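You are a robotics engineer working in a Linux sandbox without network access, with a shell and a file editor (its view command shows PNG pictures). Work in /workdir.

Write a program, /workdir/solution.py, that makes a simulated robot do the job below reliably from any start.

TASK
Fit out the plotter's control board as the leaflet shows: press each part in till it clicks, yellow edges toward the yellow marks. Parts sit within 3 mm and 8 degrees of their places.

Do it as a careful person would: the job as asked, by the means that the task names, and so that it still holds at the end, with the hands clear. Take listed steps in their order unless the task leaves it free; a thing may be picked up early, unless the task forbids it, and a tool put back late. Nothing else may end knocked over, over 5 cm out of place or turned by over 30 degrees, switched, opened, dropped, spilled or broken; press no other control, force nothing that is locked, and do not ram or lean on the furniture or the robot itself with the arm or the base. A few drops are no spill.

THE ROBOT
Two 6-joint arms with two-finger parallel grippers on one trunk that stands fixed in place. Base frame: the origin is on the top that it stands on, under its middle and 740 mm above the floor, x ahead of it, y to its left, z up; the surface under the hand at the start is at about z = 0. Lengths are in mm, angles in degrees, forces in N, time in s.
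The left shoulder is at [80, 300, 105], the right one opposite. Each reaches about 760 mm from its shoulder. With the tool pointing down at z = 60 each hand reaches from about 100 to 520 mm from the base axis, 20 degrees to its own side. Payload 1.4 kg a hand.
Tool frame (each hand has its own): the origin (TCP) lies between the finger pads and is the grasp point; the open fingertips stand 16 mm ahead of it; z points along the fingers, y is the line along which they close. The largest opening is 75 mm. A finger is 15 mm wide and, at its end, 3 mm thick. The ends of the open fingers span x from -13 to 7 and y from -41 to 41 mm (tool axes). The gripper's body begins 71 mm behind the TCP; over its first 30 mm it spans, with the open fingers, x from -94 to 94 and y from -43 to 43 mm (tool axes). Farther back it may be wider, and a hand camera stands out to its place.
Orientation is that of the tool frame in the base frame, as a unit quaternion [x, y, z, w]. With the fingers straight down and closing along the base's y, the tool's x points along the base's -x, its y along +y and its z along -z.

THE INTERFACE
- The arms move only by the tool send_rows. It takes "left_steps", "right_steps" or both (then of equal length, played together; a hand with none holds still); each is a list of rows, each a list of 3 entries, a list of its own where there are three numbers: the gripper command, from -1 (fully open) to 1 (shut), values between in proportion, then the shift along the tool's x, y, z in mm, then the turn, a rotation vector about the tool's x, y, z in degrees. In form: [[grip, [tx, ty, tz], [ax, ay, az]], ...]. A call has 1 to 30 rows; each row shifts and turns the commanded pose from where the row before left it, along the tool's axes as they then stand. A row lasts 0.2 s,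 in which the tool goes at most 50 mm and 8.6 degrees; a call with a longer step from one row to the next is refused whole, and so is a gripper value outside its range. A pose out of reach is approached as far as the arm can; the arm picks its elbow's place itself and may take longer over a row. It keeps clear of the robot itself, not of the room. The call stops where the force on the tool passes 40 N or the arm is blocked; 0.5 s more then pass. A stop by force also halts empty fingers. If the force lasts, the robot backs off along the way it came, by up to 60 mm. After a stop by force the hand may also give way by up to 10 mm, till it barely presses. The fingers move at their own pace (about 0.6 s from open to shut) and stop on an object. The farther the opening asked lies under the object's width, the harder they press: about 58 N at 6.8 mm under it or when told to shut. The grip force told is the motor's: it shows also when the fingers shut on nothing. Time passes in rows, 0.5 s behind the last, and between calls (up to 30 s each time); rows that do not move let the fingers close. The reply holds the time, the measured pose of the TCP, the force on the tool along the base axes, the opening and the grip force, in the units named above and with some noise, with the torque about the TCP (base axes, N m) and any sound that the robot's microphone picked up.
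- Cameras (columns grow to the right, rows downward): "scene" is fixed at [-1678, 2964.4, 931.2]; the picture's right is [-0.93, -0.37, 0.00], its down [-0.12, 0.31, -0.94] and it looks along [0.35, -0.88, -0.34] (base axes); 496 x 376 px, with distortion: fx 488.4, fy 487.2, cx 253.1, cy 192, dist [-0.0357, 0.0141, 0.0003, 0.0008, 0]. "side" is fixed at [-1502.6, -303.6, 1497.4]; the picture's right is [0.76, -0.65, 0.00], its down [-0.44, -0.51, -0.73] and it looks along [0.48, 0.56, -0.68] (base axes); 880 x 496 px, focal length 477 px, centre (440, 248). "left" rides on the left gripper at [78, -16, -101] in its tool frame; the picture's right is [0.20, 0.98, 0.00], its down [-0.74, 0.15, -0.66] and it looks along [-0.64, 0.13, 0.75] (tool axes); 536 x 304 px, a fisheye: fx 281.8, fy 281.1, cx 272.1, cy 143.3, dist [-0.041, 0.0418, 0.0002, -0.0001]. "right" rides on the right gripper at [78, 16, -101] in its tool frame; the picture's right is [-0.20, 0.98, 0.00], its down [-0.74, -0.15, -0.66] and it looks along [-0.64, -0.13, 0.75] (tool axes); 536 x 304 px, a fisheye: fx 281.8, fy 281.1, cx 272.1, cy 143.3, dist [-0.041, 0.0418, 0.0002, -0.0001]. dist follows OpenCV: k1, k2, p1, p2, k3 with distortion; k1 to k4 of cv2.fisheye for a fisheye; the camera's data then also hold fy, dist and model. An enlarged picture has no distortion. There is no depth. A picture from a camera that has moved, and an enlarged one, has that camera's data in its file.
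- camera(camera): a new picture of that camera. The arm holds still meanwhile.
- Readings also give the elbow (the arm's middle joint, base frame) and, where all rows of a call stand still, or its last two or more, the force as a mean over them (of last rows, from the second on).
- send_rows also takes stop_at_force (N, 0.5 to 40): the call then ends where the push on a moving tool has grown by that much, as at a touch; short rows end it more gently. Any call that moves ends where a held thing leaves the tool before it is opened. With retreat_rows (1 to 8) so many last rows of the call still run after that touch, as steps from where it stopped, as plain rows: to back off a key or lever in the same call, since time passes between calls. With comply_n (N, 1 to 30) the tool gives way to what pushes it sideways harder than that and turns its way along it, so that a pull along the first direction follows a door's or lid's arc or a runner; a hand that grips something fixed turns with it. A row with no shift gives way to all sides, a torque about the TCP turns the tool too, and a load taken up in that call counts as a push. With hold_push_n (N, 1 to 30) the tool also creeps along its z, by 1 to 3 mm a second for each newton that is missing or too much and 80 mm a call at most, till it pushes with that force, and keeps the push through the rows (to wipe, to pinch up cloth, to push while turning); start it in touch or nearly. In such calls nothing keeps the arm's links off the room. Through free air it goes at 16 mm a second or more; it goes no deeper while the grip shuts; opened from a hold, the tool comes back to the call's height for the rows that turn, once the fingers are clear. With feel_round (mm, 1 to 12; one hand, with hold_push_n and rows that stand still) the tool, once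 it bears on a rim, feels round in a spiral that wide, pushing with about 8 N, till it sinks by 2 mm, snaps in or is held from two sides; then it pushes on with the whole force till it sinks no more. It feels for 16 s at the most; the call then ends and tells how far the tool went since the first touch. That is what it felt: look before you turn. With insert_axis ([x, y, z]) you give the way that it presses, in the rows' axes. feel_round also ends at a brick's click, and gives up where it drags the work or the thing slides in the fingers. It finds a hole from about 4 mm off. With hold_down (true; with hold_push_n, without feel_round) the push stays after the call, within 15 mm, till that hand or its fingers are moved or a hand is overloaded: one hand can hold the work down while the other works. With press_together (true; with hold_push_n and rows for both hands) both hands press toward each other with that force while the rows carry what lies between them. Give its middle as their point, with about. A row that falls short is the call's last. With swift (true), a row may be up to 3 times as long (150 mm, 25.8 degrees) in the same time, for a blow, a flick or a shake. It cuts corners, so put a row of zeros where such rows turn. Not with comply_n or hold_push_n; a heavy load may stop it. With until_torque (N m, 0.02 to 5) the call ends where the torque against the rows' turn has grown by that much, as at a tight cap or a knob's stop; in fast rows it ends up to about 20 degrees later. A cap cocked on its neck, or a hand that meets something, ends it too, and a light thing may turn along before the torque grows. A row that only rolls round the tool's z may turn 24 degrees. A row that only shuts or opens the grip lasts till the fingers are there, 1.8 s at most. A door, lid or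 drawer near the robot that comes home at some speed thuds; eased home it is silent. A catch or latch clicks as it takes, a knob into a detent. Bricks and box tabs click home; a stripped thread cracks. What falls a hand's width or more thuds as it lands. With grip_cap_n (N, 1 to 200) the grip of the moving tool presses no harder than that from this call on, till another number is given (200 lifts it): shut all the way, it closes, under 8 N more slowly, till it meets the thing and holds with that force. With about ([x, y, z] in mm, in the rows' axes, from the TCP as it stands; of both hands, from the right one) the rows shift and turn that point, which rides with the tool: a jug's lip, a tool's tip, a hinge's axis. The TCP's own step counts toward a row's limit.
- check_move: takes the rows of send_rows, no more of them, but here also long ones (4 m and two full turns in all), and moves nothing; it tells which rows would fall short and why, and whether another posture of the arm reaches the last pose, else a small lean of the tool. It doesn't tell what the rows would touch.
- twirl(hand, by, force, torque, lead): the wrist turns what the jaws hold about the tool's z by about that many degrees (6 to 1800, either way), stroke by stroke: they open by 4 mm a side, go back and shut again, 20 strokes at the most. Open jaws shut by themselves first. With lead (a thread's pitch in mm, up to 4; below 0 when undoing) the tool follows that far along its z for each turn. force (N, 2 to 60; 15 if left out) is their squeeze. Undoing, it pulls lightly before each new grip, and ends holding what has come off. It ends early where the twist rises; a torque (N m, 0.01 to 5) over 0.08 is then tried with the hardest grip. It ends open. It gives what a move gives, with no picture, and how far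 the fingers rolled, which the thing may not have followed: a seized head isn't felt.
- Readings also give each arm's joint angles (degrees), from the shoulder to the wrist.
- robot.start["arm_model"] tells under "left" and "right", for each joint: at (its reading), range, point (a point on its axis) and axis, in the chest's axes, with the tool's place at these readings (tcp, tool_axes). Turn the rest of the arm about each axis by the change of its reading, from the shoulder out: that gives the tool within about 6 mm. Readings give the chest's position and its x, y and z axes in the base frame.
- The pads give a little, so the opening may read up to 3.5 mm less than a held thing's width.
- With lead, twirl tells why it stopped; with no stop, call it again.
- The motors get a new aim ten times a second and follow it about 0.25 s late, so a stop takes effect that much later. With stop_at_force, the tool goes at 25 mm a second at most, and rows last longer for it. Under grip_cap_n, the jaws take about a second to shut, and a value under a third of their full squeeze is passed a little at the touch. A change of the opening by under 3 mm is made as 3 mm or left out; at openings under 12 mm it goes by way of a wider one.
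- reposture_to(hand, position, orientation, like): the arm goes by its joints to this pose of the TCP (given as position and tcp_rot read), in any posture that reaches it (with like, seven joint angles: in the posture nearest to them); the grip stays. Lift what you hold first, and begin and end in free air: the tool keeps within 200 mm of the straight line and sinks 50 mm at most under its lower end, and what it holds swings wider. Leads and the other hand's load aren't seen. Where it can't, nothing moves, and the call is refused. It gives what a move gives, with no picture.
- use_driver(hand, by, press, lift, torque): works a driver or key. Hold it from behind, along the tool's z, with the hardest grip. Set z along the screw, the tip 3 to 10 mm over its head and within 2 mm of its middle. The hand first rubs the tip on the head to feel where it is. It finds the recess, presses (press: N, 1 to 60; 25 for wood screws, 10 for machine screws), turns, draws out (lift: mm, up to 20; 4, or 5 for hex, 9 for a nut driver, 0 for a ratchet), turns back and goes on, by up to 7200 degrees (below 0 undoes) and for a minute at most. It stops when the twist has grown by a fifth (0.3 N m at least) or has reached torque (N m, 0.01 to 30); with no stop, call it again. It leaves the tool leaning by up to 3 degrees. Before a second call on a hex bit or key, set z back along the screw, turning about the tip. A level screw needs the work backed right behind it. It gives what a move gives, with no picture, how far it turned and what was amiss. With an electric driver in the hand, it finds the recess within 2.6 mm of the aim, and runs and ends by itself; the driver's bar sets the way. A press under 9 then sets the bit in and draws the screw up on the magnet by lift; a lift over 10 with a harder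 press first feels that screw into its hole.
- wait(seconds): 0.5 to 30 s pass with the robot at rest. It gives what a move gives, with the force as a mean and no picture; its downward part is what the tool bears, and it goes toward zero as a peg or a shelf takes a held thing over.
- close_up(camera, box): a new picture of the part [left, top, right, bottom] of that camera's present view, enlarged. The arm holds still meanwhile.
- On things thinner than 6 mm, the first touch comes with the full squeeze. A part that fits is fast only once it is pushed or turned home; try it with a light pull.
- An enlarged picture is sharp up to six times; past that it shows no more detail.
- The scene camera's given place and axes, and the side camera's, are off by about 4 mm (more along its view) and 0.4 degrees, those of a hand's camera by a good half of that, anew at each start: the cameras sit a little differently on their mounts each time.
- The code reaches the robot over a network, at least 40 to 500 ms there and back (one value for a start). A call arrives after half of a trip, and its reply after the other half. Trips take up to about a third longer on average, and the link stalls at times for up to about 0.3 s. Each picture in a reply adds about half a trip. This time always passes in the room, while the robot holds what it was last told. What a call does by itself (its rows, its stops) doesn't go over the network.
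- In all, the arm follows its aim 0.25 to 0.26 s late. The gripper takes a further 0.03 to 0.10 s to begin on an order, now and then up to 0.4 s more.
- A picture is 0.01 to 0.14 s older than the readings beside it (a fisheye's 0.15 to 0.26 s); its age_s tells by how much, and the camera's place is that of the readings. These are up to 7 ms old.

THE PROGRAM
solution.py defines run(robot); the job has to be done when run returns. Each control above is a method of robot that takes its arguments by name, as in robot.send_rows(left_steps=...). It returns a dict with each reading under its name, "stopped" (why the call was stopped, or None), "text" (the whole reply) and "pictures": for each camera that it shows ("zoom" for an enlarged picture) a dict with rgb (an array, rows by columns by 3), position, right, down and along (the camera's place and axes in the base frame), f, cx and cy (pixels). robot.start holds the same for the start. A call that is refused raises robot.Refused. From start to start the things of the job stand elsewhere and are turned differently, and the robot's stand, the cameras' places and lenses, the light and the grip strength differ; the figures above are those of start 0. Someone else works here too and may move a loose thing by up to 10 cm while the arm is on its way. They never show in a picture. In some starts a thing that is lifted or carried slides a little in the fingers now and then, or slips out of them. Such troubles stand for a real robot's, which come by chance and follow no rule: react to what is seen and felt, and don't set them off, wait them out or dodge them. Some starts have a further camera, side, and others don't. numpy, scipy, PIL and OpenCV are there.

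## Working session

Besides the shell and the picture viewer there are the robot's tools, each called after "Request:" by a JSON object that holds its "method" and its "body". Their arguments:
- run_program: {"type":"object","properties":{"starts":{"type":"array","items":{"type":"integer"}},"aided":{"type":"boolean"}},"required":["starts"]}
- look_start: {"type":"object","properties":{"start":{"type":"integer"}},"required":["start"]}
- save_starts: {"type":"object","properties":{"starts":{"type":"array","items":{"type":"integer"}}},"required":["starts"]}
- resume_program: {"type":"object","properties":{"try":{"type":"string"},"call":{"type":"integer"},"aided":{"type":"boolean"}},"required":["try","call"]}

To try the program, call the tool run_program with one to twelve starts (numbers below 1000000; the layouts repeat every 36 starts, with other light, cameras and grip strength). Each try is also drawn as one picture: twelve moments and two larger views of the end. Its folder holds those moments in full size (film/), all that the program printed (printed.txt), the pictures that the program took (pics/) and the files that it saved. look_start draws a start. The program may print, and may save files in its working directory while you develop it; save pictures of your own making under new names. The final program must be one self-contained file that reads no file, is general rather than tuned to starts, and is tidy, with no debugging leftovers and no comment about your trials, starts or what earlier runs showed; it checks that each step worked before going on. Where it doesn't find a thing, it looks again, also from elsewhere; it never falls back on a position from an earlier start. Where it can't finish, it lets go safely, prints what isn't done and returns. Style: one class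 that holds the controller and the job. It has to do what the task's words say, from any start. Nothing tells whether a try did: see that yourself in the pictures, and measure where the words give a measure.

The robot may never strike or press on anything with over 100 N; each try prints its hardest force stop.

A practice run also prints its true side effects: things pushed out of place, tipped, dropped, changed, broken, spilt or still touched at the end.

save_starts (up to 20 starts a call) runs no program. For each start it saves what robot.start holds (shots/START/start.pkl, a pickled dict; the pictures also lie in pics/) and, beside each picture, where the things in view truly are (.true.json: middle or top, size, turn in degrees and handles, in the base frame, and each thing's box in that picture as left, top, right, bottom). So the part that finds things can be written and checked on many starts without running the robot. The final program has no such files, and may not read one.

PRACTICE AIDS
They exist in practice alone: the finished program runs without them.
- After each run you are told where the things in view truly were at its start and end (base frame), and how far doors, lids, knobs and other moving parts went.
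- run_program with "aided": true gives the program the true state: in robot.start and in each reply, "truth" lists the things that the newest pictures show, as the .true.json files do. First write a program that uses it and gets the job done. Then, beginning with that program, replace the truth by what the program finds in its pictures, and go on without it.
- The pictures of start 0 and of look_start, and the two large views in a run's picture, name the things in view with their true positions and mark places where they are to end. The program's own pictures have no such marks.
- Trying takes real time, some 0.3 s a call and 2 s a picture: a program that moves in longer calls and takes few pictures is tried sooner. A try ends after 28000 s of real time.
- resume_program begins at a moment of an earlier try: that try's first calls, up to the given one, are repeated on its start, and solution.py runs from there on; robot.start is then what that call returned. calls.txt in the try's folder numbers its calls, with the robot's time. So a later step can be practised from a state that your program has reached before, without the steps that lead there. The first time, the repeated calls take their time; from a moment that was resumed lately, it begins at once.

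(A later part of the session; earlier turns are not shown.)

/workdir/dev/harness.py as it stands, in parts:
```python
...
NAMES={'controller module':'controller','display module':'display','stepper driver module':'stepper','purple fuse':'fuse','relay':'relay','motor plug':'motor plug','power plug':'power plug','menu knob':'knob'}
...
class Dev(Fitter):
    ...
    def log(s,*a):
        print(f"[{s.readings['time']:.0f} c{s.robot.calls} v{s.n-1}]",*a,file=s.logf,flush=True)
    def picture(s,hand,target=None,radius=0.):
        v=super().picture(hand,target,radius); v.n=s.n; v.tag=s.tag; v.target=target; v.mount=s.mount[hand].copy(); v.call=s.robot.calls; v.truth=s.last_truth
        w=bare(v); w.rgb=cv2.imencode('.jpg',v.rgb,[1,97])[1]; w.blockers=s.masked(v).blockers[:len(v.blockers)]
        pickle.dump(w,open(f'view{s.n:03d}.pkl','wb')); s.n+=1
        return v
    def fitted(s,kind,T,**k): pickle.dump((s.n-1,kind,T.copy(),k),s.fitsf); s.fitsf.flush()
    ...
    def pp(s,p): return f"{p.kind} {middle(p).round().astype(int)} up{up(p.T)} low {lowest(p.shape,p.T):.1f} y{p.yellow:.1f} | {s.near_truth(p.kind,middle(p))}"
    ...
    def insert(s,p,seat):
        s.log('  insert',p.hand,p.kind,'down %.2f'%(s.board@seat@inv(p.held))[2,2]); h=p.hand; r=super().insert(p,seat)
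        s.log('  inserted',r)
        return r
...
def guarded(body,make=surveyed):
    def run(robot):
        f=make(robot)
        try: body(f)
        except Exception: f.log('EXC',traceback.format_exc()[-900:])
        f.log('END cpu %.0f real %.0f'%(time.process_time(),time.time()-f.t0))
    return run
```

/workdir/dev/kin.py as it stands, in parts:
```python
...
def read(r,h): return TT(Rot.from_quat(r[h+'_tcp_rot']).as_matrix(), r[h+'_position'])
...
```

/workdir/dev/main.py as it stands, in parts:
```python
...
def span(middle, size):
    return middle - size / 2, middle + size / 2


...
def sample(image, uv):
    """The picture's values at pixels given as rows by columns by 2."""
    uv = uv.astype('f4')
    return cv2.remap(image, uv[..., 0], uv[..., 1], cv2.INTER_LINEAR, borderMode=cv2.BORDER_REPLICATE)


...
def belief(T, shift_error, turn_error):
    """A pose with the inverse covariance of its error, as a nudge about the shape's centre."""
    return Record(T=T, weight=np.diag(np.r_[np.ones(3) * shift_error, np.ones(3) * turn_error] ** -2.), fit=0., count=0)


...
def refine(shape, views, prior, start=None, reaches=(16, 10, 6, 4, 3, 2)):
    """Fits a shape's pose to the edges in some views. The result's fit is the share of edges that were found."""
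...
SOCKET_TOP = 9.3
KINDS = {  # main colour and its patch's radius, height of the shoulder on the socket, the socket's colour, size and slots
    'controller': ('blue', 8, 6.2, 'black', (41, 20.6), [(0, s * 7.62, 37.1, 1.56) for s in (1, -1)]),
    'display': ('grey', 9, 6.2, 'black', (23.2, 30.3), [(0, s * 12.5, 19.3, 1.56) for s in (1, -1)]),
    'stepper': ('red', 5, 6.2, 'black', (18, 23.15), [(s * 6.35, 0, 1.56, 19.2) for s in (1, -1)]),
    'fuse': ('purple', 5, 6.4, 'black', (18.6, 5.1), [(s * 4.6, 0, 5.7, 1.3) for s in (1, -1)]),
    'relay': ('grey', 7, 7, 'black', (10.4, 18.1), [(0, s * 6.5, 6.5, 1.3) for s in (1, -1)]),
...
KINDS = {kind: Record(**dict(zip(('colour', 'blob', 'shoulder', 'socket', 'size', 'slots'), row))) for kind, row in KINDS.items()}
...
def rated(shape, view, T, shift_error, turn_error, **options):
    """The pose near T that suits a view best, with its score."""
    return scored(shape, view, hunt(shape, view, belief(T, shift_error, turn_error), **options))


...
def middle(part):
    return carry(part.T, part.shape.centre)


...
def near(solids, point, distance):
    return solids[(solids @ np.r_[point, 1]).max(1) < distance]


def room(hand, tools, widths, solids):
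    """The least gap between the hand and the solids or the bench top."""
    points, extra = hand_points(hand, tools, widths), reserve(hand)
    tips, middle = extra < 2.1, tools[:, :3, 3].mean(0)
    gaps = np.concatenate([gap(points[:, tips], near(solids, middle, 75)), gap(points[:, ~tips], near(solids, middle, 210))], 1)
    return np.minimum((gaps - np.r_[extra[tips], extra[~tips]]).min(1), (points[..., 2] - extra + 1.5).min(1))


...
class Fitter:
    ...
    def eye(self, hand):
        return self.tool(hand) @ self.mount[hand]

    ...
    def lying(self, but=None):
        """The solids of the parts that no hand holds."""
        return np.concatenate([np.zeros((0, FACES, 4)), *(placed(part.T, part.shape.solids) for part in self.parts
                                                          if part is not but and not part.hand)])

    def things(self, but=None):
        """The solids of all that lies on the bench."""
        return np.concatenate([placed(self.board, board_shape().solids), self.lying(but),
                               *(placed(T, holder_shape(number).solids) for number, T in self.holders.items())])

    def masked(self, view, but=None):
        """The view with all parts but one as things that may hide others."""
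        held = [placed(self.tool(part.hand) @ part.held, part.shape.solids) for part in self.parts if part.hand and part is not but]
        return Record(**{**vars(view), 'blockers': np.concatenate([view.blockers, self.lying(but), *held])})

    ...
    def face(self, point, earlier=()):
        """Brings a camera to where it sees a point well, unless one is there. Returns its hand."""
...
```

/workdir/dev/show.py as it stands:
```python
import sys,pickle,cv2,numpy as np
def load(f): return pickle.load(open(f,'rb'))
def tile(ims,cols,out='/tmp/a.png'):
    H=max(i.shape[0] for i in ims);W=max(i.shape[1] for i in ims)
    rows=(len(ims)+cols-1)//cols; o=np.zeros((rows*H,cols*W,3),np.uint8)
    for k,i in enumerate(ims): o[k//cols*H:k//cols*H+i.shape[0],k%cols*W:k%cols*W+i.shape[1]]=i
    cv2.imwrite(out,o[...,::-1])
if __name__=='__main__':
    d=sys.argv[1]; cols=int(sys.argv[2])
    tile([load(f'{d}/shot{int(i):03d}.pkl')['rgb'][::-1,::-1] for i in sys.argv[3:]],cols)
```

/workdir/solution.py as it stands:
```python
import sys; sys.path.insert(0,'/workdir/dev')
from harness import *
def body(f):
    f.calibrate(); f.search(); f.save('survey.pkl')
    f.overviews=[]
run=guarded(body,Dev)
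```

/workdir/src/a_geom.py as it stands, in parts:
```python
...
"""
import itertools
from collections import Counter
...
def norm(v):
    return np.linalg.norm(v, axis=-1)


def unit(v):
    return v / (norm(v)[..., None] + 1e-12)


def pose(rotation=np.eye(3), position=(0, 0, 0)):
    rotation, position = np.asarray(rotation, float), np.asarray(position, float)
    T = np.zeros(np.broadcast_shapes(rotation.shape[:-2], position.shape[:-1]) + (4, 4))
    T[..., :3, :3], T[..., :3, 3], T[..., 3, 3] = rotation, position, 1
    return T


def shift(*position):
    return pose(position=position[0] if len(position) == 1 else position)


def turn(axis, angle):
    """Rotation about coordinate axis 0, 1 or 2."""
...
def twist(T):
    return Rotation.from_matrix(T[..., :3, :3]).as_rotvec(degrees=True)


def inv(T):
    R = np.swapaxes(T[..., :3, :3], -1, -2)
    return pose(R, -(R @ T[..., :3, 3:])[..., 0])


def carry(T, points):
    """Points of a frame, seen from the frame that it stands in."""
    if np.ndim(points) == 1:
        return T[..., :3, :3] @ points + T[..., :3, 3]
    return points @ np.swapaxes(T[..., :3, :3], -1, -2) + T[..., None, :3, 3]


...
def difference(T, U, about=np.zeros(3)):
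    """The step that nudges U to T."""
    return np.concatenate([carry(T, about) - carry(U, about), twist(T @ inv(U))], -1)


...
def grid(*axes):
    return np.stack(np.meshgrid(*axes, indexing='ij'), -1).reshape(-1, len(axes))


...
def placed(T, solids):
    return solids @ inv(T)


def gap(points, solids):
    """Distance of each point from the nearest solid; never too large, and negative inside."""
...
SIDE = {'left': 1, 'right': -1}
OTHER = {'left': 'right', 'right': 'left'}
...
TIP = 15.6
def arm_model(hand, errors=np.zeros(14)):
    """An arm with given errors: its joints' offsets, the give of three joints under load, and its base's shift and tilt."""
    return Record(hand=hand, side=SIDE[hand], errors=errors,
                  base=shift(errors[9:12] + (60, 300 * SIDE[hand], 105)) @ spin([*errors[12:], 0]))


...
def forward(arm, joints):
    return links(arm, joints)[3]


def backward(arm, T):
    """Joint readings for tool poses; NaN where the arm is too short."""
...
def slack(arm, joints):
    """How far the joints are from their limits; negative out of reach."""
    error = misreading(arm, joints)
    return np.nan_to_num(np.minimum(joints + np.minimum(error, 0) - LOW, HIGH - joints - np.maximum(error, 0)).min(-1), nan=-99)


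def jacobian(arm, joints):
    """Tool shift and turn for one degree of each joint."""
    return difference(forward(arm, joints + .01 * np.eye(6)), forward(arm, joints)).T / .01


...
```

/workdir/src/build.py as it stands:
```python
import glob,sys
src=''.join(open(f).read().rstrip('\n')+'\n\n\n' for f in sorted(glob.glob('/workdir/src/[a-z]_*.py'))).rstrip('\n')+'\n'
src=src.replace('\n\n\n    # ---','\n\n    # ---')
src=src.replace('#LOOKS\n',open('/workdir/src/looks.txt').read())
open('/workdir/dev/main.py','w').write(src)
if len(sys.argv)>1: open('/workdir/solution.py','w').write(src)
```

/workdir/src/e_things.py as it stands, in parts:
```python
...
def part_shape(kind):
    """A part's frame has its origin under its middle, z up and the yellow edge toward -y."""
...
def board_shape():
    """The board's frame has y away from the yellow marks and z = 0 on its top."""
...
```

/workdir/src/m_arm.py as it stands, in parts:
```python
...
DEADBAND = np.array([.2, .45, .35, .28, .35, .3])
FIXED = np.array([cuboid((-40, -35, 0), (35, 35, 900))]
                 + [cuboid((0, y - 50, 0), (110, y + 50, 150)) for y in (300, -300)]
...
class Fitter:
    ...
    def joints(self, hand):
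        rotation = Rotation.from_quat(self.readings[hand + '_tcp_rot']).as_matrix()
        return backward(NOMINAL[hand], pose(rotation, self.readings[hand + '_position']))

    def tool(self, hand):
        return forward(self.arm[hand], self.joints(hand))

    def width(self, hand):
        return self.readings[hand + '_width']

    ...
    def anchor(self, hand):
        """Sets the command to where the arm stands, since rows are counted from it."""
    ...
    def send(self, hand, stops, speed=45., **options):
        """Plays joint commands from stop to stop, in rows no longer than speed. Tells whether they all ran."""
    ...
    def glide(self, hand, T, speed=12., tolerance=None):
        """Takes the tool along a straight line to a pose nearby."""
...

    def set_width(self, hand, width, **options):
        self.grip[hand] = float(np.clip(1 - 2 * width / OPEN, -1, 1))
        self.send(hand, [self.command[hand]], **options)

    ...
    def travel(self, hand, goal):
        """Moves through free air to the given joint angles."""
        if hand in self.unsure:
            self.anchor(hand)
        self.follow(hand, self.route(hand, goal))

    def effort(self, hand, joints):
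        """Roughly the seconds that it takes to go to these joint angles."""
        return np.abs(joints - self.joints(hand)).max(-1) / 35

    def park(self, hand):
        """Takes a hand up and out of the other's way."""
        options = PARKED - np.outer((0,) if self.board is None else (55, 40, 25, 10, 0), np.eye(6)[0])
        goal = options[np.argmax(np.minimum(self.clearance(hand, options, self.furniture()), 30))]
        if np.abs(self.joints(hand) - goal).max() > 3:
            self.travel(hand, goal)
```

```bash
cd /workdir && cat > src/i_jam.py <<'E'
# ---------------------------------------------------------------- parts whose prongs are jammed through the board

HALF_BOARD = np.array([112.5, 75])
STROKE = 5


def prongs(kind):
    """The corners of what a part plugs in with, at the height of its shoulder."""
    row = KINDS[kind]
    return np.concatenate([grid(span(x, w - .8), span(y, d - .8), (row.shoulder,)) for x, y, w, d in row.slots])


def way_out(kind, T):
    """How far a part at T in the board's frame has to slide till its prongs are clear of the board."""
    corners = carry(T, prongs(kind))[..., :2]
    return np.minimum(HALF_BOARD - corners.min(-2), HALF_BOARD + corners.max(-2)).min(-1)


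def contour(shape):
    """Points round a shape as seen from above."""
    low, high = shape.low.min(0), shape.high.max(0)
    xs, ys = (np.linspace(low[k], high[k], int(high[k] - low[k])) for k in (0, 1))
    return np.r_[grid(xs, ys[[0, -1]], (0,)), grid(xs[[0, -1]], ys, (0,))]


def gap_map(solids, height):
    """A quick look-up of the gap from the solids, for points at one height in the board's frame."""
    image = gap(grid(np.arange(-160, 161.), np.arange(-130, 131.), (height,)), solids).reshape(321, 261)
    return lambda points: sample(image, points[..., 1::-1].reshape(-1, points.shape[-2], 2) + (130, 160)).reshape(points.shape[:-1])


def strokes(kind, T, obstacles, sockets):
    """The ways in which fingers that spread between a socket and a jammed part can slide it a little: their
    frames with y along the push, the places of the socket and of the part along that, and the part's new poses."""
    rim, corners = contour(part_shape(kind)), prongs(kind)[:, :2]
    lines = shift(*T[:2, 3], 0) @ turn(2, np.arange(0, 360, 5))
    points = carry(inv(lines) @ T, rim)
    back = np.where(np.abs(points[..., 0]) < 8, points[..., 1], 0).min(1)
    behind = carry(lines @ shift(np.outer(back, Y)), grid((-8, -5, -2, 2, 5, 8), -np.arange(80.), (0,)))
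    anything, socket = ((look_up(behind) < .2).reshape(-1, 6, 80) for look_up in (obstacles, sockets))
    wide, narrow = anything.any(1).argmax(1), socket[:, 2:4].any(1).argmax(1)
    good = (wide > 12) & (narrow >= wide) & (narrow - wide < 4) & (narrow < 79 - STROKE)
    lines, back, brace = lines[good], back[good], (back - wide)[good]
    moved = inv(lines) @ T
    for _ in range(STROKE):
        points = carry(moved, rim)
        depth = np.where(np.abs(points[..., 0]) < 6.5, points[..., 1], 99)
        contact = np.exp((depth.min(1, keepdims=True) - depth) / .3)
        lever = (contact * points[..., 0]).sum(1) / contact.sum(1)
        angle = np.degrees(lever / max((corners ** 2).sum(1).mean(), 100))
        moved = shift(moved[:, :3, 3] + Y) @ turn(2, angle) @ pose(moved[:, :3, :3])
    return lines, brace, back, lines @ moved


def first_strokes(kind, T, solids):
    """Yields strokes that begin a short way to the board's edge, the best first."""
    board, rim = board_shape(), contour(part_shape(kind))
    tall = board.high[:, 2] == SOCKET_TOP
    sockets = gap_map([*map(cuboid, board.low[tall], board.high[tall])], 3)
    obstacles, count = gap_map(solids, 1.8), itertools.count()
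    queue, known = [(0, 0, next(count), T, None)], set()
    for _ in range(6000):
        if not queue:
            return
        _, cost, _, T, first = heapq.heappop(queue)
        if first and way_out(kind, T) < 0:
            yield first
            queue = [entry for entry in queue if entry[4] is not first]
            heapq.heapify(queue)
            known = set()
            continue
        key = (*np.round(T[:2, 3] / 2), round(twist(T)[2] % 180 / 10))
        if key not in known:
            known.add(key)
            *lines, poses = strokes(kind, T, obstacles, sockets)
            if len(poses):
                space, left = obstacles(carry(poses, rim)).min(1), way_out(kind, poses)
                for k in np.nonzero(space > min(.6, obstacles(carry(T, rim)).min() + .2))[0]:
                    total = cost + STROKE + min(left[k], 0) + max(2.5 - space[k], 0)
                    heapq.heappush(queue, (total + 1.3 * max(left[k], 0), total, next(count), poses[k],
                                           first or Record(line=lines[0][k], brace=lines[1][k], back=lines[2][k], end=poses[k])))
E
sed -i 's/^import itertools/import heapq\nimport itertools/' src/a_geom.py; python3 src/build.py
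cat > dev/tj.py <<'E'
from dv import *
cases=[('controller',39,53,127),('motor plug',-63,-11,209),('stepper',-17.5,-22.8,160),('motor plug',92,-19,117),('motor plug',-4,27,-30),('power plug',15,62,-109),('motor plug',-13,69,117),('motor plug',-38,30,5),('motor plug',5,-16,168),('controller',-70,80,-93),('display',125,57,30),('motor plug',111,56,110),('motor plug',75,-7,-136),('power plug',77,19,42),('motor plug',-67,-24,-8),('motor plug',39,67,50),('motor plug',-21,-43,155)]
S=2.4; im=np.full((int(220*S),int(300*S),3),255,'u1'); b=board_shape()
P=lambda p:((p[...,:2]*(1,-1)+(150,110))*S).astype('i4')
for lo,hi in zip(b.low,b.high):
    if hi[2]>1 or hi[2]==0: cv2.rectangle(im,tuple(P(lo).tolist()),tuple(P(hi).tolist()),(0,0,0),1)
rng=np.random.default_rng(1)
for kind,x,y,a in cases:
    T=shift(x,y,0)@turn(2,a); w0=way_out(kind,T); t=time.time(); col=rng.integers(0,220,3).tolist(); n=0
    cv2.polylines(im,[cv2.convexHull(P(carry(T,contour(part_shape(kind)))))],True,col,2)
    while way_out(kind,T)>0 and n<40:
        s=next(first_strokes(kind,T,b.solids),None)
        if s is None: break
        cv2.line(im,tuple(P(T[:3,3]).tolist()),tuple(P(s.end[:3,3]).tolist()),col,2)
        T=s.end; n+=1
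    cv2.polylines(im,[cv2.convexHull(P(carry(T,contour(part_shape(kind)))))],True,col,1)
    print(kind,x,y,'out %.0f'%w0,'path %.0f'%(n*STROKE+min(way_out(kind,T),0)),'left %.0f'%way_out(kind,T),'cpu %.1f'%(time.time()-t))
cv2.imwrite('/tmp/a.png',im)
E
cd dev && timeout 500 python3 tj.py
```

```text
controller 39 53 out 41 path 39 left -1 cpu 0.7
motor plug -63 -11 out 60 path 65 left -0 cpu 1.3
stepper -17.5 -22.8 out 63 path 64 left -1 cpu 1.4
motor plug 92 -19 out 28 path 30 left -0 cpu 0.6
motor plug -4 27 out 56 path 89 left -1 cpu 2.8
power plug 15 62 out 19 path 0 left 19 cpu 0.1
motor plug -13 69 out 16 path 0 left 16 cpu 0.1
motor plug -38 30 out 49 path 0 left 49 cpu 4.5
motor plug 5 -16 out 64 path 120 left -5 cpu 3.5
controller -70 80 out 14 path 20 left -0 cpu 0.4
display 125 57 out 2 path 1 left -4 cpu 0.1
motor plug 111 56 out 8 path 5 left -5 cpu 0.2
motor plug 75 -7 out 47 path 53 left -2 cpu 1.3
power plug 77 19 out 41 path 0 left 41 cpu 0.1
motor plug -67 -24 out 56 path 0 left 56 cpu 0.1
motor plug 39 67 out 18 path 13 left -2 cpu 0.2
motor plug -21 -43 out 39 path 36 left -4 cpu 0.7
```

View /tmp/a.png

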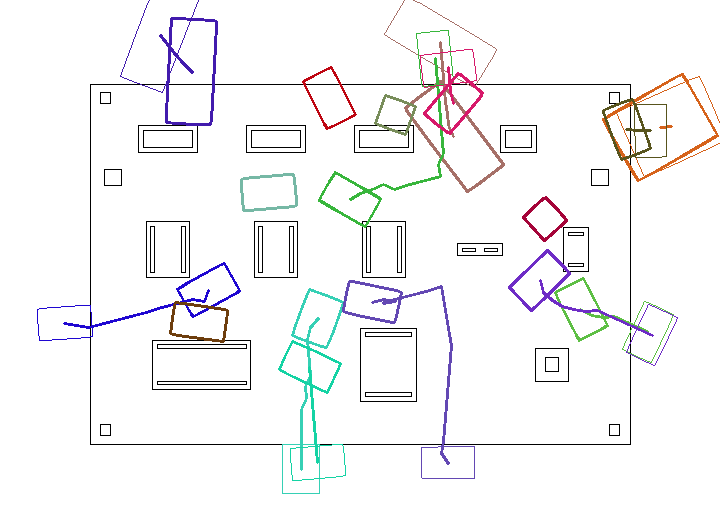

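```bash
cd /workdir && python3 - <<'E'
s=open('src/i_jam.py').read()
a=s.index('def strokes('); b=s.index('    moved = inv(lines) @ T')
s=s[:a]+'''def strokes(kind, T, obstacles, sockets):
    """The ways to slide a jammed part a little with one finger while the other bears on a socket: their frames
    with y along the push, the places of the socket's wall and the part's back along that, and the part's new poses."""
    rim, corners = contour(part_shape(kind)), prongs(kind)[:, :2]
    lines = shift(*T[:2, 3], 0) @ turn(2, np.arange(0, 360, 5))
    points = carry(inv(lines) @ T, rim)
    back, front = (s * np.where(np.abs(points[..., 0]) < 8, s * points[..., 1], 0).min(1) for s in (1, -1))
    places = np.arange(-80., 80)
    strip = carry(lines @ shift(np.outer(back, Y)), grid((-8, -5, -2, 2, 5, 8), places, (0,)))
    blocked, firm = ((look_up(strip) < .2).reshape(len(lines), 6, -1) for look_up in (obstacles, sockets))
    clear = ~np.lib.stride_tricks.sliding_window_view(blocked.any(1), 7, 1).any(2)
    places = places[3:-7]
    wall = blocked.any(1)[:, 3:-7] & clear[:, 4:] & firm[:, 2:4].any(1)[:, :-10] & clear[:, places.searchsorted(-4), None]
    wall &= (places < -12) & (places > STROKE - 78) | (places > (front - back + STROKE)[:, None]) & (places < 68)
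    good = wall.any(1)
    lines, back, brace = lines[good], back[good], (back + .5 + places[np.where(wall, np.abs(places), 99).argmin(1)])[good]
'''+s[b:]
s=s.replace("np.nonzero(space > min(.6, obstacles(carry(T, rim)).min() + .2))[0]","np.nonzero(space > min(0, obstacles(carry(T, rim)).min() - .3))[0]").replace("max(2.5 - space[k], 0)","max(2 - space[k], 0) ** 2")
open('src/i_jam.py','w').write(s)
E
python3 src/build.py; cd dev && timeout 500 python3 tj.py
```

```text
controller 39 53 out 41 path 39 left -1 cpu 0.9
motor plug -63 -11 out 60 path 62 left -3 cpu 1.6
stepper -17.5 -22.8 out 63 path 65 left -0 cpu 1.4
motor plug 92 -19 out 28 path 29 left -1 cpu 0.6
motor plug -4 27 out 56 path 74 left -1 cpu 7.0
power plug 15 62 out 19 path 0 left 19 cpu 2.8
motor plug -13 69 out 16 path 15 left -0 cpu 0.3
motor plug -38 30 out 49 path 0 left 49 cpu 5.0
motor plug 5 -16 out 64 path 87 left -3 cpu 3.6
controller -70 80 out 14 path 15 left -5 cpu 0.4
display 125 57 out 2 path 1 left -4 cpu 0.1
motor plug 111 56 out 8 path 5 left -5 cpu 0.2
motor plug 75 -7 out 47 path 53 left -2 cpu 1.6
power plug 77 19 out 41 path 70 left -5 cpu 12.2
motor plug -67 -24 out 56 path 0 left 56 cpu 0.1
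motor plug 39 67 out 18 path 12 left -3 cpu 0.2
motor plug -21 -43 out 39 path 36 left -4 cpu 0.7
```

```bash
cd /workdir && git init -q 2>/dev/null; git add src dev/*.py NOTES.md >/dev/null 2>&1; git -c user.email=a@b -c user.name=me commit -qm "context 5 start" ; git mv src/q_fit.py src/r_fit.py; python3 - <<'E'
s=open('src/a_geom.py').read()
s=s.replace('''    """Tool shift and turn for one degree of each joint."""
    return difference(forward(arm, joints + .01 * np.eye(6)), forward(arm, joints)).T / .01''','''    """Shift and turn of the fingertips for one degree of each joint."""
    return difference(forward(arm, joints + .01 * np.eye(6)), forward(arm, joints), 10 * Z).T / .01''')
open('src/a_geom.py','w').write(s)
s=open('src/m_arm.py').read()
s=s.replace("FIXED = np","STIFFNESS = np.array([24.4, 24.4, 24.4, 3.05, 3.05, 3.05])\nFIXED = np")
s=s.replace('''    def set_width(''','''    def bear(self, hand, joints, force, rows=1, **options):
        """Commands the arm so that, at these joint angles, the fingertips bear on something with this force."""
        return self.send(hand, [joints + force @ jacobian(self.arm[hand], joints)[:3] / STIFFNESS] * rows, 20, **options)

    def set_width(''')
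open('src/m_arm.py','w').write(s)
E
grep -n "jacobian" src/*.py | head
cat > solution.py <<'E'
import sys; sys.path.insert(0,'/workdir/dev')
from harness import *
def look(f,h,p):
    v=f.picture(h,middle(p),70)
    b=refine(board_shape(),[f.masked(v)],belief(f.board,2.5,.5),reaches=(10,6,4,3,2))
    w=f.masked(v,p); w.blockers=np.r_[w.blockers,near(placed(b.T,board_shape().solids),middle(p),40)]
    r=rated(p.shape,w,p.T,2.5,3); f.fitted('board',b.T); f.fitted(p.kind,r.T)
    sight=unit(carry(r.T,p.shape.centre)-v.eye[:3,3]); dz=-.8-carry(inv(b.T)@r.T,prongs(p.kind))[:,2].min()
    T=inv(b.T)@shift(sight*dz/sight[2])@r.T; p.T=b.T@T
    f.log('look %.2f %.2f dz %.1f'%(b.fit,r.score,dz),T[:3,3],twist(T),[(u['centre'],u['yaw'],u.get('tilt')) for u in f.last_truth if NAMES.get(u['name'])==p.kind and norm(u['centre']-middle(p))<20])
    return b.T,T
def body(f):
    for p in list(f.parts):
        T=inv(f.board)@p.T
        if not(T[2,2]>.9 and way_out(p.kind,T)>0 and T[2,3]<-3): continue
        f.log('PART',f.pp(p)); h=f.face(middle(p))
        for n in range(2):
            B,T=look(f,h,p)
            solids=np.r_[board_shape().solids,placed(inv(B),f.lying(p))]
            s=next(first_strokes(p.kind,shift(*T[:2,3],0)@turn(2,twist(T)[2]),solids),None)
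            if s is None: f.log('no plan'); break
            spread=s.brace<s.back
            a,b=(s.brace+7.5,s.back-7.5) if spread else (s.back-2.5,s.brace+2.5)
            tools=np.array([s.line@shift(0,(a+b)/2,TIP+.8)@turn(2,k)@turn(0,180) for k in (0,180)]); w=max(b-a,0)
            rm=room('left',B@tools,np.array([w,w]),f.things())
            opts=[(-min(rm[k],1)*20+60/max(slack(f.arm[g],q).min(),.01)+f.effort(g,q[1]),g,k) for g in SIDE for k in (0,1) for q in [backward(f.arm[g],np.array([B@tools[k],shift(0,0,45)@B@tools[k]]))] if slack(f.arm[g],q).min()>2]
            _,h,k=min(opts); f.log('stroke dir',s.line[:2,1],'brace %.1f back %.1f'%(s.brace,s.back),'spread' if spread else 'close',h,k,rm,'w %.1f'%w)
            f.park(OTHER[h]); f.set_width(h,w); f.travel(h,backward(f.arm[h],shift(0,0,45)@B@tools[k]))
            f.glide(h,shift(0,0,24)@B@tools[k]); B,T2=look(f,h,p)
            f.glide(h,shift(0,0,20)@B@tools[k],8,.5); f.glide(h,B@tools[k],4,.5)
            f.log('down',difference(f.tool(h),B@tools[k],15*Z),f.readings[h+'_force'])
            f.bear(h,f.joints(h),-Z*(12 if spread else 4),3); T0=f.tool(h); f.log('bear',difference(f.tool(h),B@tools[k],15*Z),f.readings[h+'_force'])
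            f.set_width(h,w+17 if spread else 0); t0=time.time()
            for i in range(7):
                f.readings=f.robot.wait(seconds=2 if i==0 else 30)
                f.log('  w',f.width(h),'g',f.readings[h+'_gripper_force'],(inv(s.line)@inv(B))[:3,:3]@difference(f.tool(h),T0,15*Z)[:3],difference(f.tool(h),T0)[3:],f.readings[h+'_force'],'real %.0f'%(time.time()-t0))
            f.anchor(h); f.set_width(h,max(f.width(h)+(-6 if spread else 6),0)); f.glide(h,shift(0,0,45)@f.tool(h))
        look(f,h,p); f.park(h)
        break
run=guarded(body)
E
python3 src/build.py; cd dev; python3 - <<'E'
from dv import *
for n in range(6):
    d=load_(f'states/{n}.pkl'); S=shift(0,0,1.4)
    if abs(d['board'][2,3]-18)<.01: continue
    d['board']=S@d['board']; d['holders']={k:S@v for k,v in d['holders'].items()}
    for p in d['parts']: p.T=S@p.T
    for h in SIDE:
        e=d['arm'][h].errors.copy(); e[11]+=1.4; d['arm'][h]=arm_model(h,e)
    pickle.dump(d,open(f'states/{n}.pkl','wb')); import shutil; shutil.copy(f'../runs/024_start{n}/start.pkl',f'states/{n}_start.pkl')
E
```

```text
src/a_geom.py:203:def jacobian(arm, joints):
src/m_arm.py:118:        return self.send(hand, [joints + force @ jacobian(self.arm[hand], joints)[:3] / STIFFNESS] * rows, 20, **options)bash: git: command not found
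bash: git: command not found
```

Request:
{"method": "run_program", "body": {"starts": [1,2,3,10,14], "aided": true}}

```text
start 1: the program ran to its end; ended at 7 s after 4 calls; force stops 0; side effects: none; picture: runs/034_start1/film.png
truly, at the start (base frame, mm): controller module middle [377.0, -157.0, 20.0], turned 37.0 degrees; display module middle [581.0, -356.0, 8.0], turned -18.0 degrees; stepper driver module middle [335.0, 318.0, 13.0], turned 119.0 degrees; stepper driver module middle [453.0, -13.0, 13.0], turned 110.0 degrees; purple fuse middle [464.0, 87.0, 2.0], turned -132.0 degrees; relay middle [164.0, -177.0, 8.0], turned -11.0 degrees; motor plug middle [453.0, -233.0, 7.0], turned 147.0 degrees; motor plug middle [434.0, -309.0, 7.0], turned -78.0 degrees; motor plug middle [485.0, -485.0, 7.0], turned -6.0 degrees; power plug middle [329.0, -244.0, 11.0], turned 88.0 degrees; menu knob middle [480.0, -129.0, 9.0], turned 80.0 degrees; parts holder middle [315.0, -390.0, 8.0], turned -90.0 degrees; parts holder middle [315.0, 150.0, 8.0], turned -90.0 degrees; leaflet middle [647.0, -30.0, 133.0], turned -93.0 degrees
truly, at the end (base frame, mm): display module middle [581.0, -356.0, 8.0], turned -18.0 degrees; stepper driver module middle [335.0, 318.0, 13.0], turned 119.0 degrees; stepper driver module middle [453.0, -13.0, 13.0], turned 110.0 degrees; purple fuse middle [464.0, 87.0, 2.0], turned -132.0 degrees; relay middle [164.0, -177.0, 8.0], turned -11.0 degrees; motor plug middle [453.0, -233.0, 7.0], turned 147.0 degrees; motor plug middle [434.0, -309.0, 7.0], turned -78.0 degrees; motor plug middle [485.0, -485.0, 7.0], turned -6.0 degrees; power plug middle [329.0, -244.0, 11.0], turned 88.0 degrees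; menu knob middle [480.0, -129.0, 9.0], turned 80.0 degrees; parts holder middle [315.0, -390.0, 8.0], turned -90.0 degrees; parts holder middle [315.0, 150.0, 8.0], turned -90.0 degrees

start 2: the program ran to its end; ended at 457 s after 61 calls; force stops 0; side effects: none; picture: runs/034_start2/film.png
truly, at the start (base frame, mm): controller module middle [156.0, -64.0, 9.0], turned 172.0 degrees; display module middle [455.0, -63.0, 8.0], turned 164.0 degrees; stepper driver module middle [301.0, -53.0, 23.0], turned 70.0 degrees; stepper driver module middle [314.0, 342.0, 13.0], turned -81.0 degrees; purple fuse middle [430.0, 100.0, 2.0], turned -128.0 degrees; relay middle [229.0, -254.0, 15.0], turned 82.0 degrees; motor plug middle [314.0, -8.0, 21.0], turned 119.0 degrees; motor plug middle [432.0, -257.0, 7.0], turned 29.0 degrees; motor plug middle [432.0, -355.0, 7.0], turned 60.0 degrees; power plug middle [369.0, -248.0, 6.0], turned 58.0 degrees; menu knob middle [346.0, -443.0, 9.0], turned -78.0 degrees; parts holder middle [315.0, 200.0, 8.0], turned -90.0 degrees; parts holder middle [231.0, -336.0, 8.0], turned -98.0 degrees; leaflet middle [642.0, -92.0, 133.0], turned -93.0 degrees
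truly, at the end (base frame, mm): controller module middle [156.0, -64.0, 9.0], turned 172.0 degrees; display module middle [455.0, -63.0, 8.0], turned 164.0 degrees; stepper driver module middle [301.0, -53.0, 23.0], turned 70.0 degrees; stepper driver module middle [314.0, 342.0, 13.0], turned -81.0 degrees; purple fuse middle [430.0, 100.0, 2.0], turned -128.0 degrees; motor plug middle [310.0, 2.0, 21.0], turned 112.0 degrees; motor plug middle [432.0, -257.0, 7.0], turned 29.0 degrees; motor plug middle [432.0, -355.0, 7.0], turned 60.0 degrees; power plug middle [369.0, -248.0, 6.0], turned 58.0 degrees; menu knob middle [346.0, -443.0, 9.0], turned -78.0 degrees; parts holder middle [231.0, -336.0, 8.0], turned -98.0 degrees; parts holder middle [315.0, 200.0, 8.0], turned -90.0 degrees

start 3: the program ran to its end; ended at 7 s after 4 calls; force stops 0; side effects: none; picture: runs/034_start3/film.png
truly, at the start (base frame, mm): controller module middle [293.0, 189.0, 9.0], turned 95.0 degrees; display module middle [349.0, -134.0, 8.0], turned -106.0 degrees; stepper driver module middle [344.0, 160.0, 11.0], turned 89.0 degrees; stepper driver module middle [437.0, 378.0, 13.0], turned 147.0 degrees; relay middle [398.0, -153.0, 8.0], turned 11.0 degrees; motor plug middle [413.0, -331.0, 7.0], turned 6.0 degrees; motor plug middle [307.0, -62.0, 21.0], turned 27.0 degrees; motor plug middle [462.0, -158.0, 7.0], turned 176.0 degrees; power plug middle [445.0, 37.0, 6.0], turned -70.0 degrees; menu knob middle [462.0, 129.0, 9.0], turned 111.0 degrees; parts holder middle [315.0, 300.0, 8.0], turned -90.0 degrees; parts holder middle [315.0, -240.0, 8.0], turned -90.0 degrees; leaflet middle [638.0, 63.0, 133.0], turned -95.0 degrees
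truly, at the end (base frame, mm): controller module middle [293.0, 189.0, 9.0], turned 95.0 degrees; display module middle [349.0, -134.0, 8.0], turned -106.0 degrees; stepper driver module middle [344.0, 160.0, 11.0], turned 89.0 degrees; stepper driver module middle [437.0, 378.0, 13.0], turned 147.0 degrees; relay middle [398.0, -153.0, 8.0], turned 11.0 degrees; motor plug middle [413.0, -331.0, 7.0], turned 6.0 degrees; motor plug middle [462.0, -158.0, 7.0], turned 176.0 degrees; power plug middle [445.0, 37.0, 6.0], turned -70.0 degrees; menu knob middle [462.0, 129.0, 9.0], turned 111.0 degrees; parts holder middle [315.0, 300.0, 8.0], turned -90.0 degrees; parts holder middle [315.0, -240.0, 8.0], turned -90.0 degrees

start 10: the program ran to its end; ended at 7 s after 4 calls; force stops 0; side effects: none; picture: runs/034_start10/film.png
truly, at the start (base frame, mm): controller module middle [404.0, 102.0, 20.0], turned 176.0 degrees; stepper driver module middle [382.0, 281.0, 13.0], turned 146.0 degrees; stepper driver module middle [266.0, 170.0, 10.0], turned 121.0 degrees; stepper driver module middle [302.0, 420.0, 7.0], turned 53.0 degrees; purple fuse middle [405.0, 203.0, 2.0], turned 36.0 degrees; relay middle [321.0, -278.0, 24.0], turned 88.0 degrees; motor plug middle [490.0, -354.0, 7.0], turned 145.0 degrees; motor plug middle [454.0, -88.0, 7.0], turned 149.0 degrees; motor plug middle [310.0, 27.0, 21.0], turned 79.0 degrees; power plug middle [453.0, -241.0, 6.0], turned 87.0 degrees; menu knob middle [460.0, -7.0, 9.0], turned -61.0 degrees; parts holder middle [311.0, -218.0, 8.0], turned -102.0 degrees; parts holder middle [233.0, 332.0, 8.0], turned -108.0 degrees; leaflet middle [613.0, 122.0, 133.0], turned -83.0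 degrees
truly, at the end (base frame, mm): controller module middle [404.0, 102.0, 20.0], turned 176.0 degrees; stepper driver module middle [382.0, 281.0, 13.0], turned 146.0 degrees; stepper driver module middle [266.0, 170.0, 10.0], turned 121.0 degrees; stepper driver module middle [302.0, 420.0, 7.0], turned 53.0 degrees; purple fuse middle [405.0, 203.0, 2.0], turned 36.0 degrees; relay middle [321.0, -278.0, 24.0], turned 88.0 degrees; motor plug middle [490.0, -354.0, 7.0], turned 145.0 degrees; motor plug middle [454.0, -88.0, 7.0], turned 149.0 degrees; motor plug middle [310.0, 27.0, 21.0], turned 79.0 degrees; power plug middle [453.0, -241.0, 6.0], turned 87.0 degrees; menu knob middle [460.0, -7.0, 9.0], turned -61.0 degrees; parts holder middle [233.0, 332.0, 8.0], turned -108.0 degrees; parts holder middle [311.0, -218.0, 8.0], turned -102.0 degrees

start 14: the program ran to its end; ended at 8 s after 4 calls; force stops 0; side effects: none; picture: runs/034_start14/film.png
truly, at the start (base frame, mm): controller module middle [351.0, 260.0, 12.0], turned -6.0 degrees; display module middle [165.0, 10.0, 8.0], turned -97.0 degrees; stepper driver module middle [475.0, -149.0, 13.0], turned 21.0 degrees; stepper driver module middle [224.0, 221.0, 12.0], turned 121.0 degrees; purple fuse middle [388.0, 105.0, 2.0], turned 169.0 degrees; relay middle [220.0, -178.0, 10.0], turned 130.0 degrees; motor plug middle [447.0, 78.0, 7.0], turned -130.0 degrees; motor plug middle [317.0, -144.0, 21.0], turned 133.0 degrees; motor plug middle [265.0, -277.0, 8.0], turned -131.0 degrees; power plug middle [441.0, -372.0, 6.0], turned 91.0 degrees; parts holder middle [278.0, 235.0, 8.0], turned -84.0 degrees; parts holder middle [289.0, -387.0, 8.0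], turned -102.0 degrees; leaflet middle [607.0, -142.0, 133.0], turned -87.0 degrees
truly, at the end (base frame, mm): controller module middle [351.0, 260.0, 12.0], turned -6.0 degrees; display module middle [165.0, 10.0, 8.0], turned -97.0 degrees; stepper driver module middle [475.0, -149.0, 13.0], turned 21.0 degrees; stepper driver module middle [224.0, 221.0, 12.0], turned 121.0 degrees; purple fuse middle [388.0, 105.0, 2.0], turned 169.0 degrees; relay middle [220.0, -178.0, 10.0], turned 130.0 degrees; motor plug middle [447.0, 78.0, 7.0], turned -130.0 degrees; motor plug middle [317.0, -144.0, 21.0], turned 133.0 degrees; motor plug middle [265.0, -277.0, 8.0], turned -131.0 degrees; power plug middle [441.0, -372.0, 6.0], turned 91.0 degrees; parts holder middle [289.0, -387.0, 8.0], turned -102.0 degrees; parts holder middle [278.0, 235.0, 8.0], turned -84.0 degrees
```

```bash
cd /workdir && for n in 1 2 3; do echo == $n; cut -c1-150 runs/034_start$n/log.txt; done
```

```text
== 1
[7 c4 v-1] EXC Traceback (most recent call last):
  File "/workdir/dev/harness.py", line 124, in run
    try: body(f)
         ~~~~^^^
  File "solution.py", line 15, in body
    if not(T[2,2]>.9 and way_out(p.kind,T)>0 and T[2,3]<-3): continue
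                         ~~~~~~~^^^^^^^^^^
  File "/workdir/dev/main.py", line 1065, in way_out
    corners = carry(T, prongs(kind))[..., :2]
                       ~~~~~~^^^^^^
  File "/workdir/dev/main.py", line 1060, in prongs
    return np.concatenate([grid(span(x, w - .8), span(y, d - .8), (row.shoulder,)) for x, y, w, d in row.slots])
           ~~~~~~~~~~~~~~^^^^^^^^^^^^^^^^^^^^^^^^^^^^^^^^^^^^^^^^^^^^^^^^^^^^^^^^^^^^^^^^^^^^^^^^^^^^^^^^^^^^^^^
ValueError: need at least one array to concatenate

[7 c4 v-1] END cpu 0 real 3
== 2
[8 c4 v-1] PART motor plug [310 -10  23] up[ 0. -0.  1.] low 11.3 y3.0 | d[-4 -2  2] tilt 0 yaw 119.0
[12 c6 v0] look 0.87 1.19 dz -2.2 [-62.3 -11.4  -8.6] [  -0.5    0.1 -151.5] [([314.0, -8.0, 21.0], 119.0, 0)]
[12 c6 v0] stroke dir [-0.9 -0.4] brace -65.9 back -11.4 spread right 1 [1.1 1.1] w 39.5
[19 c10 v1] look 0.87 1.25 dz -1.6 [-62.4 -10.9  -8.6] [  -0.2    2.2 -150.7] [([314.0, -8.0, 21.0], 119.0, 0)]
[33 c20 v1] down [ 0.8  1.7 -0.2  0.2 -0.4  0.2] [1.4, 1.5, 0.9]
[34 c21 v1] bear [ 1.2  1.8 -2.5 -0.  -0.5  0.2] [-1.0, -0.4, 11.1]
[44 c23 v1]   w 47.0 g 0.1 [-0.8 -1.5  2.3] [0.  0.  0.2] [1.9, 0.2, 2.4] real 2
[74 c24 v1]   w 48.1 g 0.1 [-1.  -0.7  2.5] [0.3 0.2 0.2] [0.7, -0.5, 1.7] real 15
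[105 c25 v1]   w 49.2 g 0.1 [-1.  -0.4  2.7] [0.5 0.4 0.2] [1.8, -0.6, 1.9] real 29
[136 c26 v1]   w 50.0 g 0.1 [-0.6  0.2  2.6] [0.6 0.4 0.1] [0.1, 0.1, 1.5] real 42
[167 c27 v1]   w 50.7 g 0.2 [-0.5  0.5  2.7] [0.7 0.4 0.1] [0.4, 0.0, 1.0] real 56
[198 c28 v1]   w 51.1 g 0.0 [-0.5  0.8  2.8] [1.  0.5 0. ] [0.6, -0.8, 1.2] real 69
[228 c29 v1]   w 51.8 g 0.0 [-0.4  0.6  3. ] [1.  0.5 0. ] [0.9, -1.4, 1.1] real 83
[232 c33 v2] look 0.88 1.24 dz -1.9 [-66.2 -12.7  -8.6] [   0.3    1.7 -153.6] [([312.0, -4.0, 21.0], 116.0, 0)]
[232 c33 v2] stroke dir [-0.9 -0.3] brace -24.1 back -11.6 spread right 1 [0.8 0.8] w 0.0
[239 c37 v3] look 0.88 1.27 dz -2.2 [-66.5 -12.6  -8.5] [  -0.3    2.7 -153.9] [([312.0, -4.0, 21.0], 116.0, 0)]
[252 c47 v3] down [-0.2 -0.3 -0.4  0.2 -0.1  0.1] [2.0, 2.1, 1.6]
[254 c48 v3] bear [ 0.6 -1.3 -1.8 -0.  -0.1 -0.1] [0.7, -0.4, 11.3]
[263 c50 v3]   w 3.0 g 0.0 [-1.4  1.3  1.9] [0.5 0.6 0.9] [1.1, -0.8, 1.2] real 1
[294 c51 v3]   w 4.4 g 0.1 [-1.5  2.   2. ] [0.8 0.6 1.3] [0.8, 0.7, 1.3] real 14
[325 c52 v3]   w 5.5 g 0.0 [-1.3  2.3  2.1] [1.  0.8 1.3] [-0.1, -0.4, 0.8] real 28
[355 c53 v3]   w 6.7 g 0.1 [-1.4  2.8  2.3] [1.1 0.8 1.3] [0.2, -0.3, -0.1] real 42
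[386 c54 v3]   w 7.8 g 0.1 [-1.6  3.2  2.2] [1.4 0.8 1.2] [0.2, 0.4, 1.3] real 56
[417 c55 v3]   w 8.9 g 0.1 [-1.5  3.6  2.3] [1.5 0.9 0.9] [-0.9, -0.4, 1.2] real 70
[448 c56 v3]   w 9.6 g 0.0 [-1.5  4.   2.5] [1.5 0.9 0.8] [0.1, -0.2, 0.9] real 84
[452 c60 v4] look 0.88 1.27 dz -1.9 [-72.2 -14.9  -8.5] [   0.4    1.9 -157.9] [([310.0, 2.0, 21.0], 112.0, 0)]
[457 c61 v4] END cpu 3 real 209
== 3
[7 c4 v-1] EXC Traceback (most recent call last):
  File "/workdir/dev/harness.py", line 124, in run
    try: body(f)
         ~~~~^^^
  File "solution.py", line 15, in body
    if not(T[2,2]>.9 and way_out(p.kind,T)>0 and T[2,3]<-3): continue
                         ~~~~~~~^^^^^^^^^^
  File "/workdir/dev/main.py", line 1065, in way_out
    corners = carry(T, prongs(kind))[..., :2]
                       ~~~~~~^^^^^^
  File "/workdir/dev/main.py", line 1060, in prongs
    return np.concatenate([grid(span(x, w - .8), span(y, d - .8), (row.shoulder,)) for x, y, w, d in row.slots])
           ~~~~~~~~~~~~~~^^^^^^^^^^^^^^^^^^^^^^^^^^^^^^^^^^^^^^^^^^^^^^^^^^^^^^^^^^^^^^^^^^^^^^^^^^^^^^^^^^^^^^^
ValueError: need at least one array to concatenate

[7 c4 v-1] END cpu 1 real 3
```

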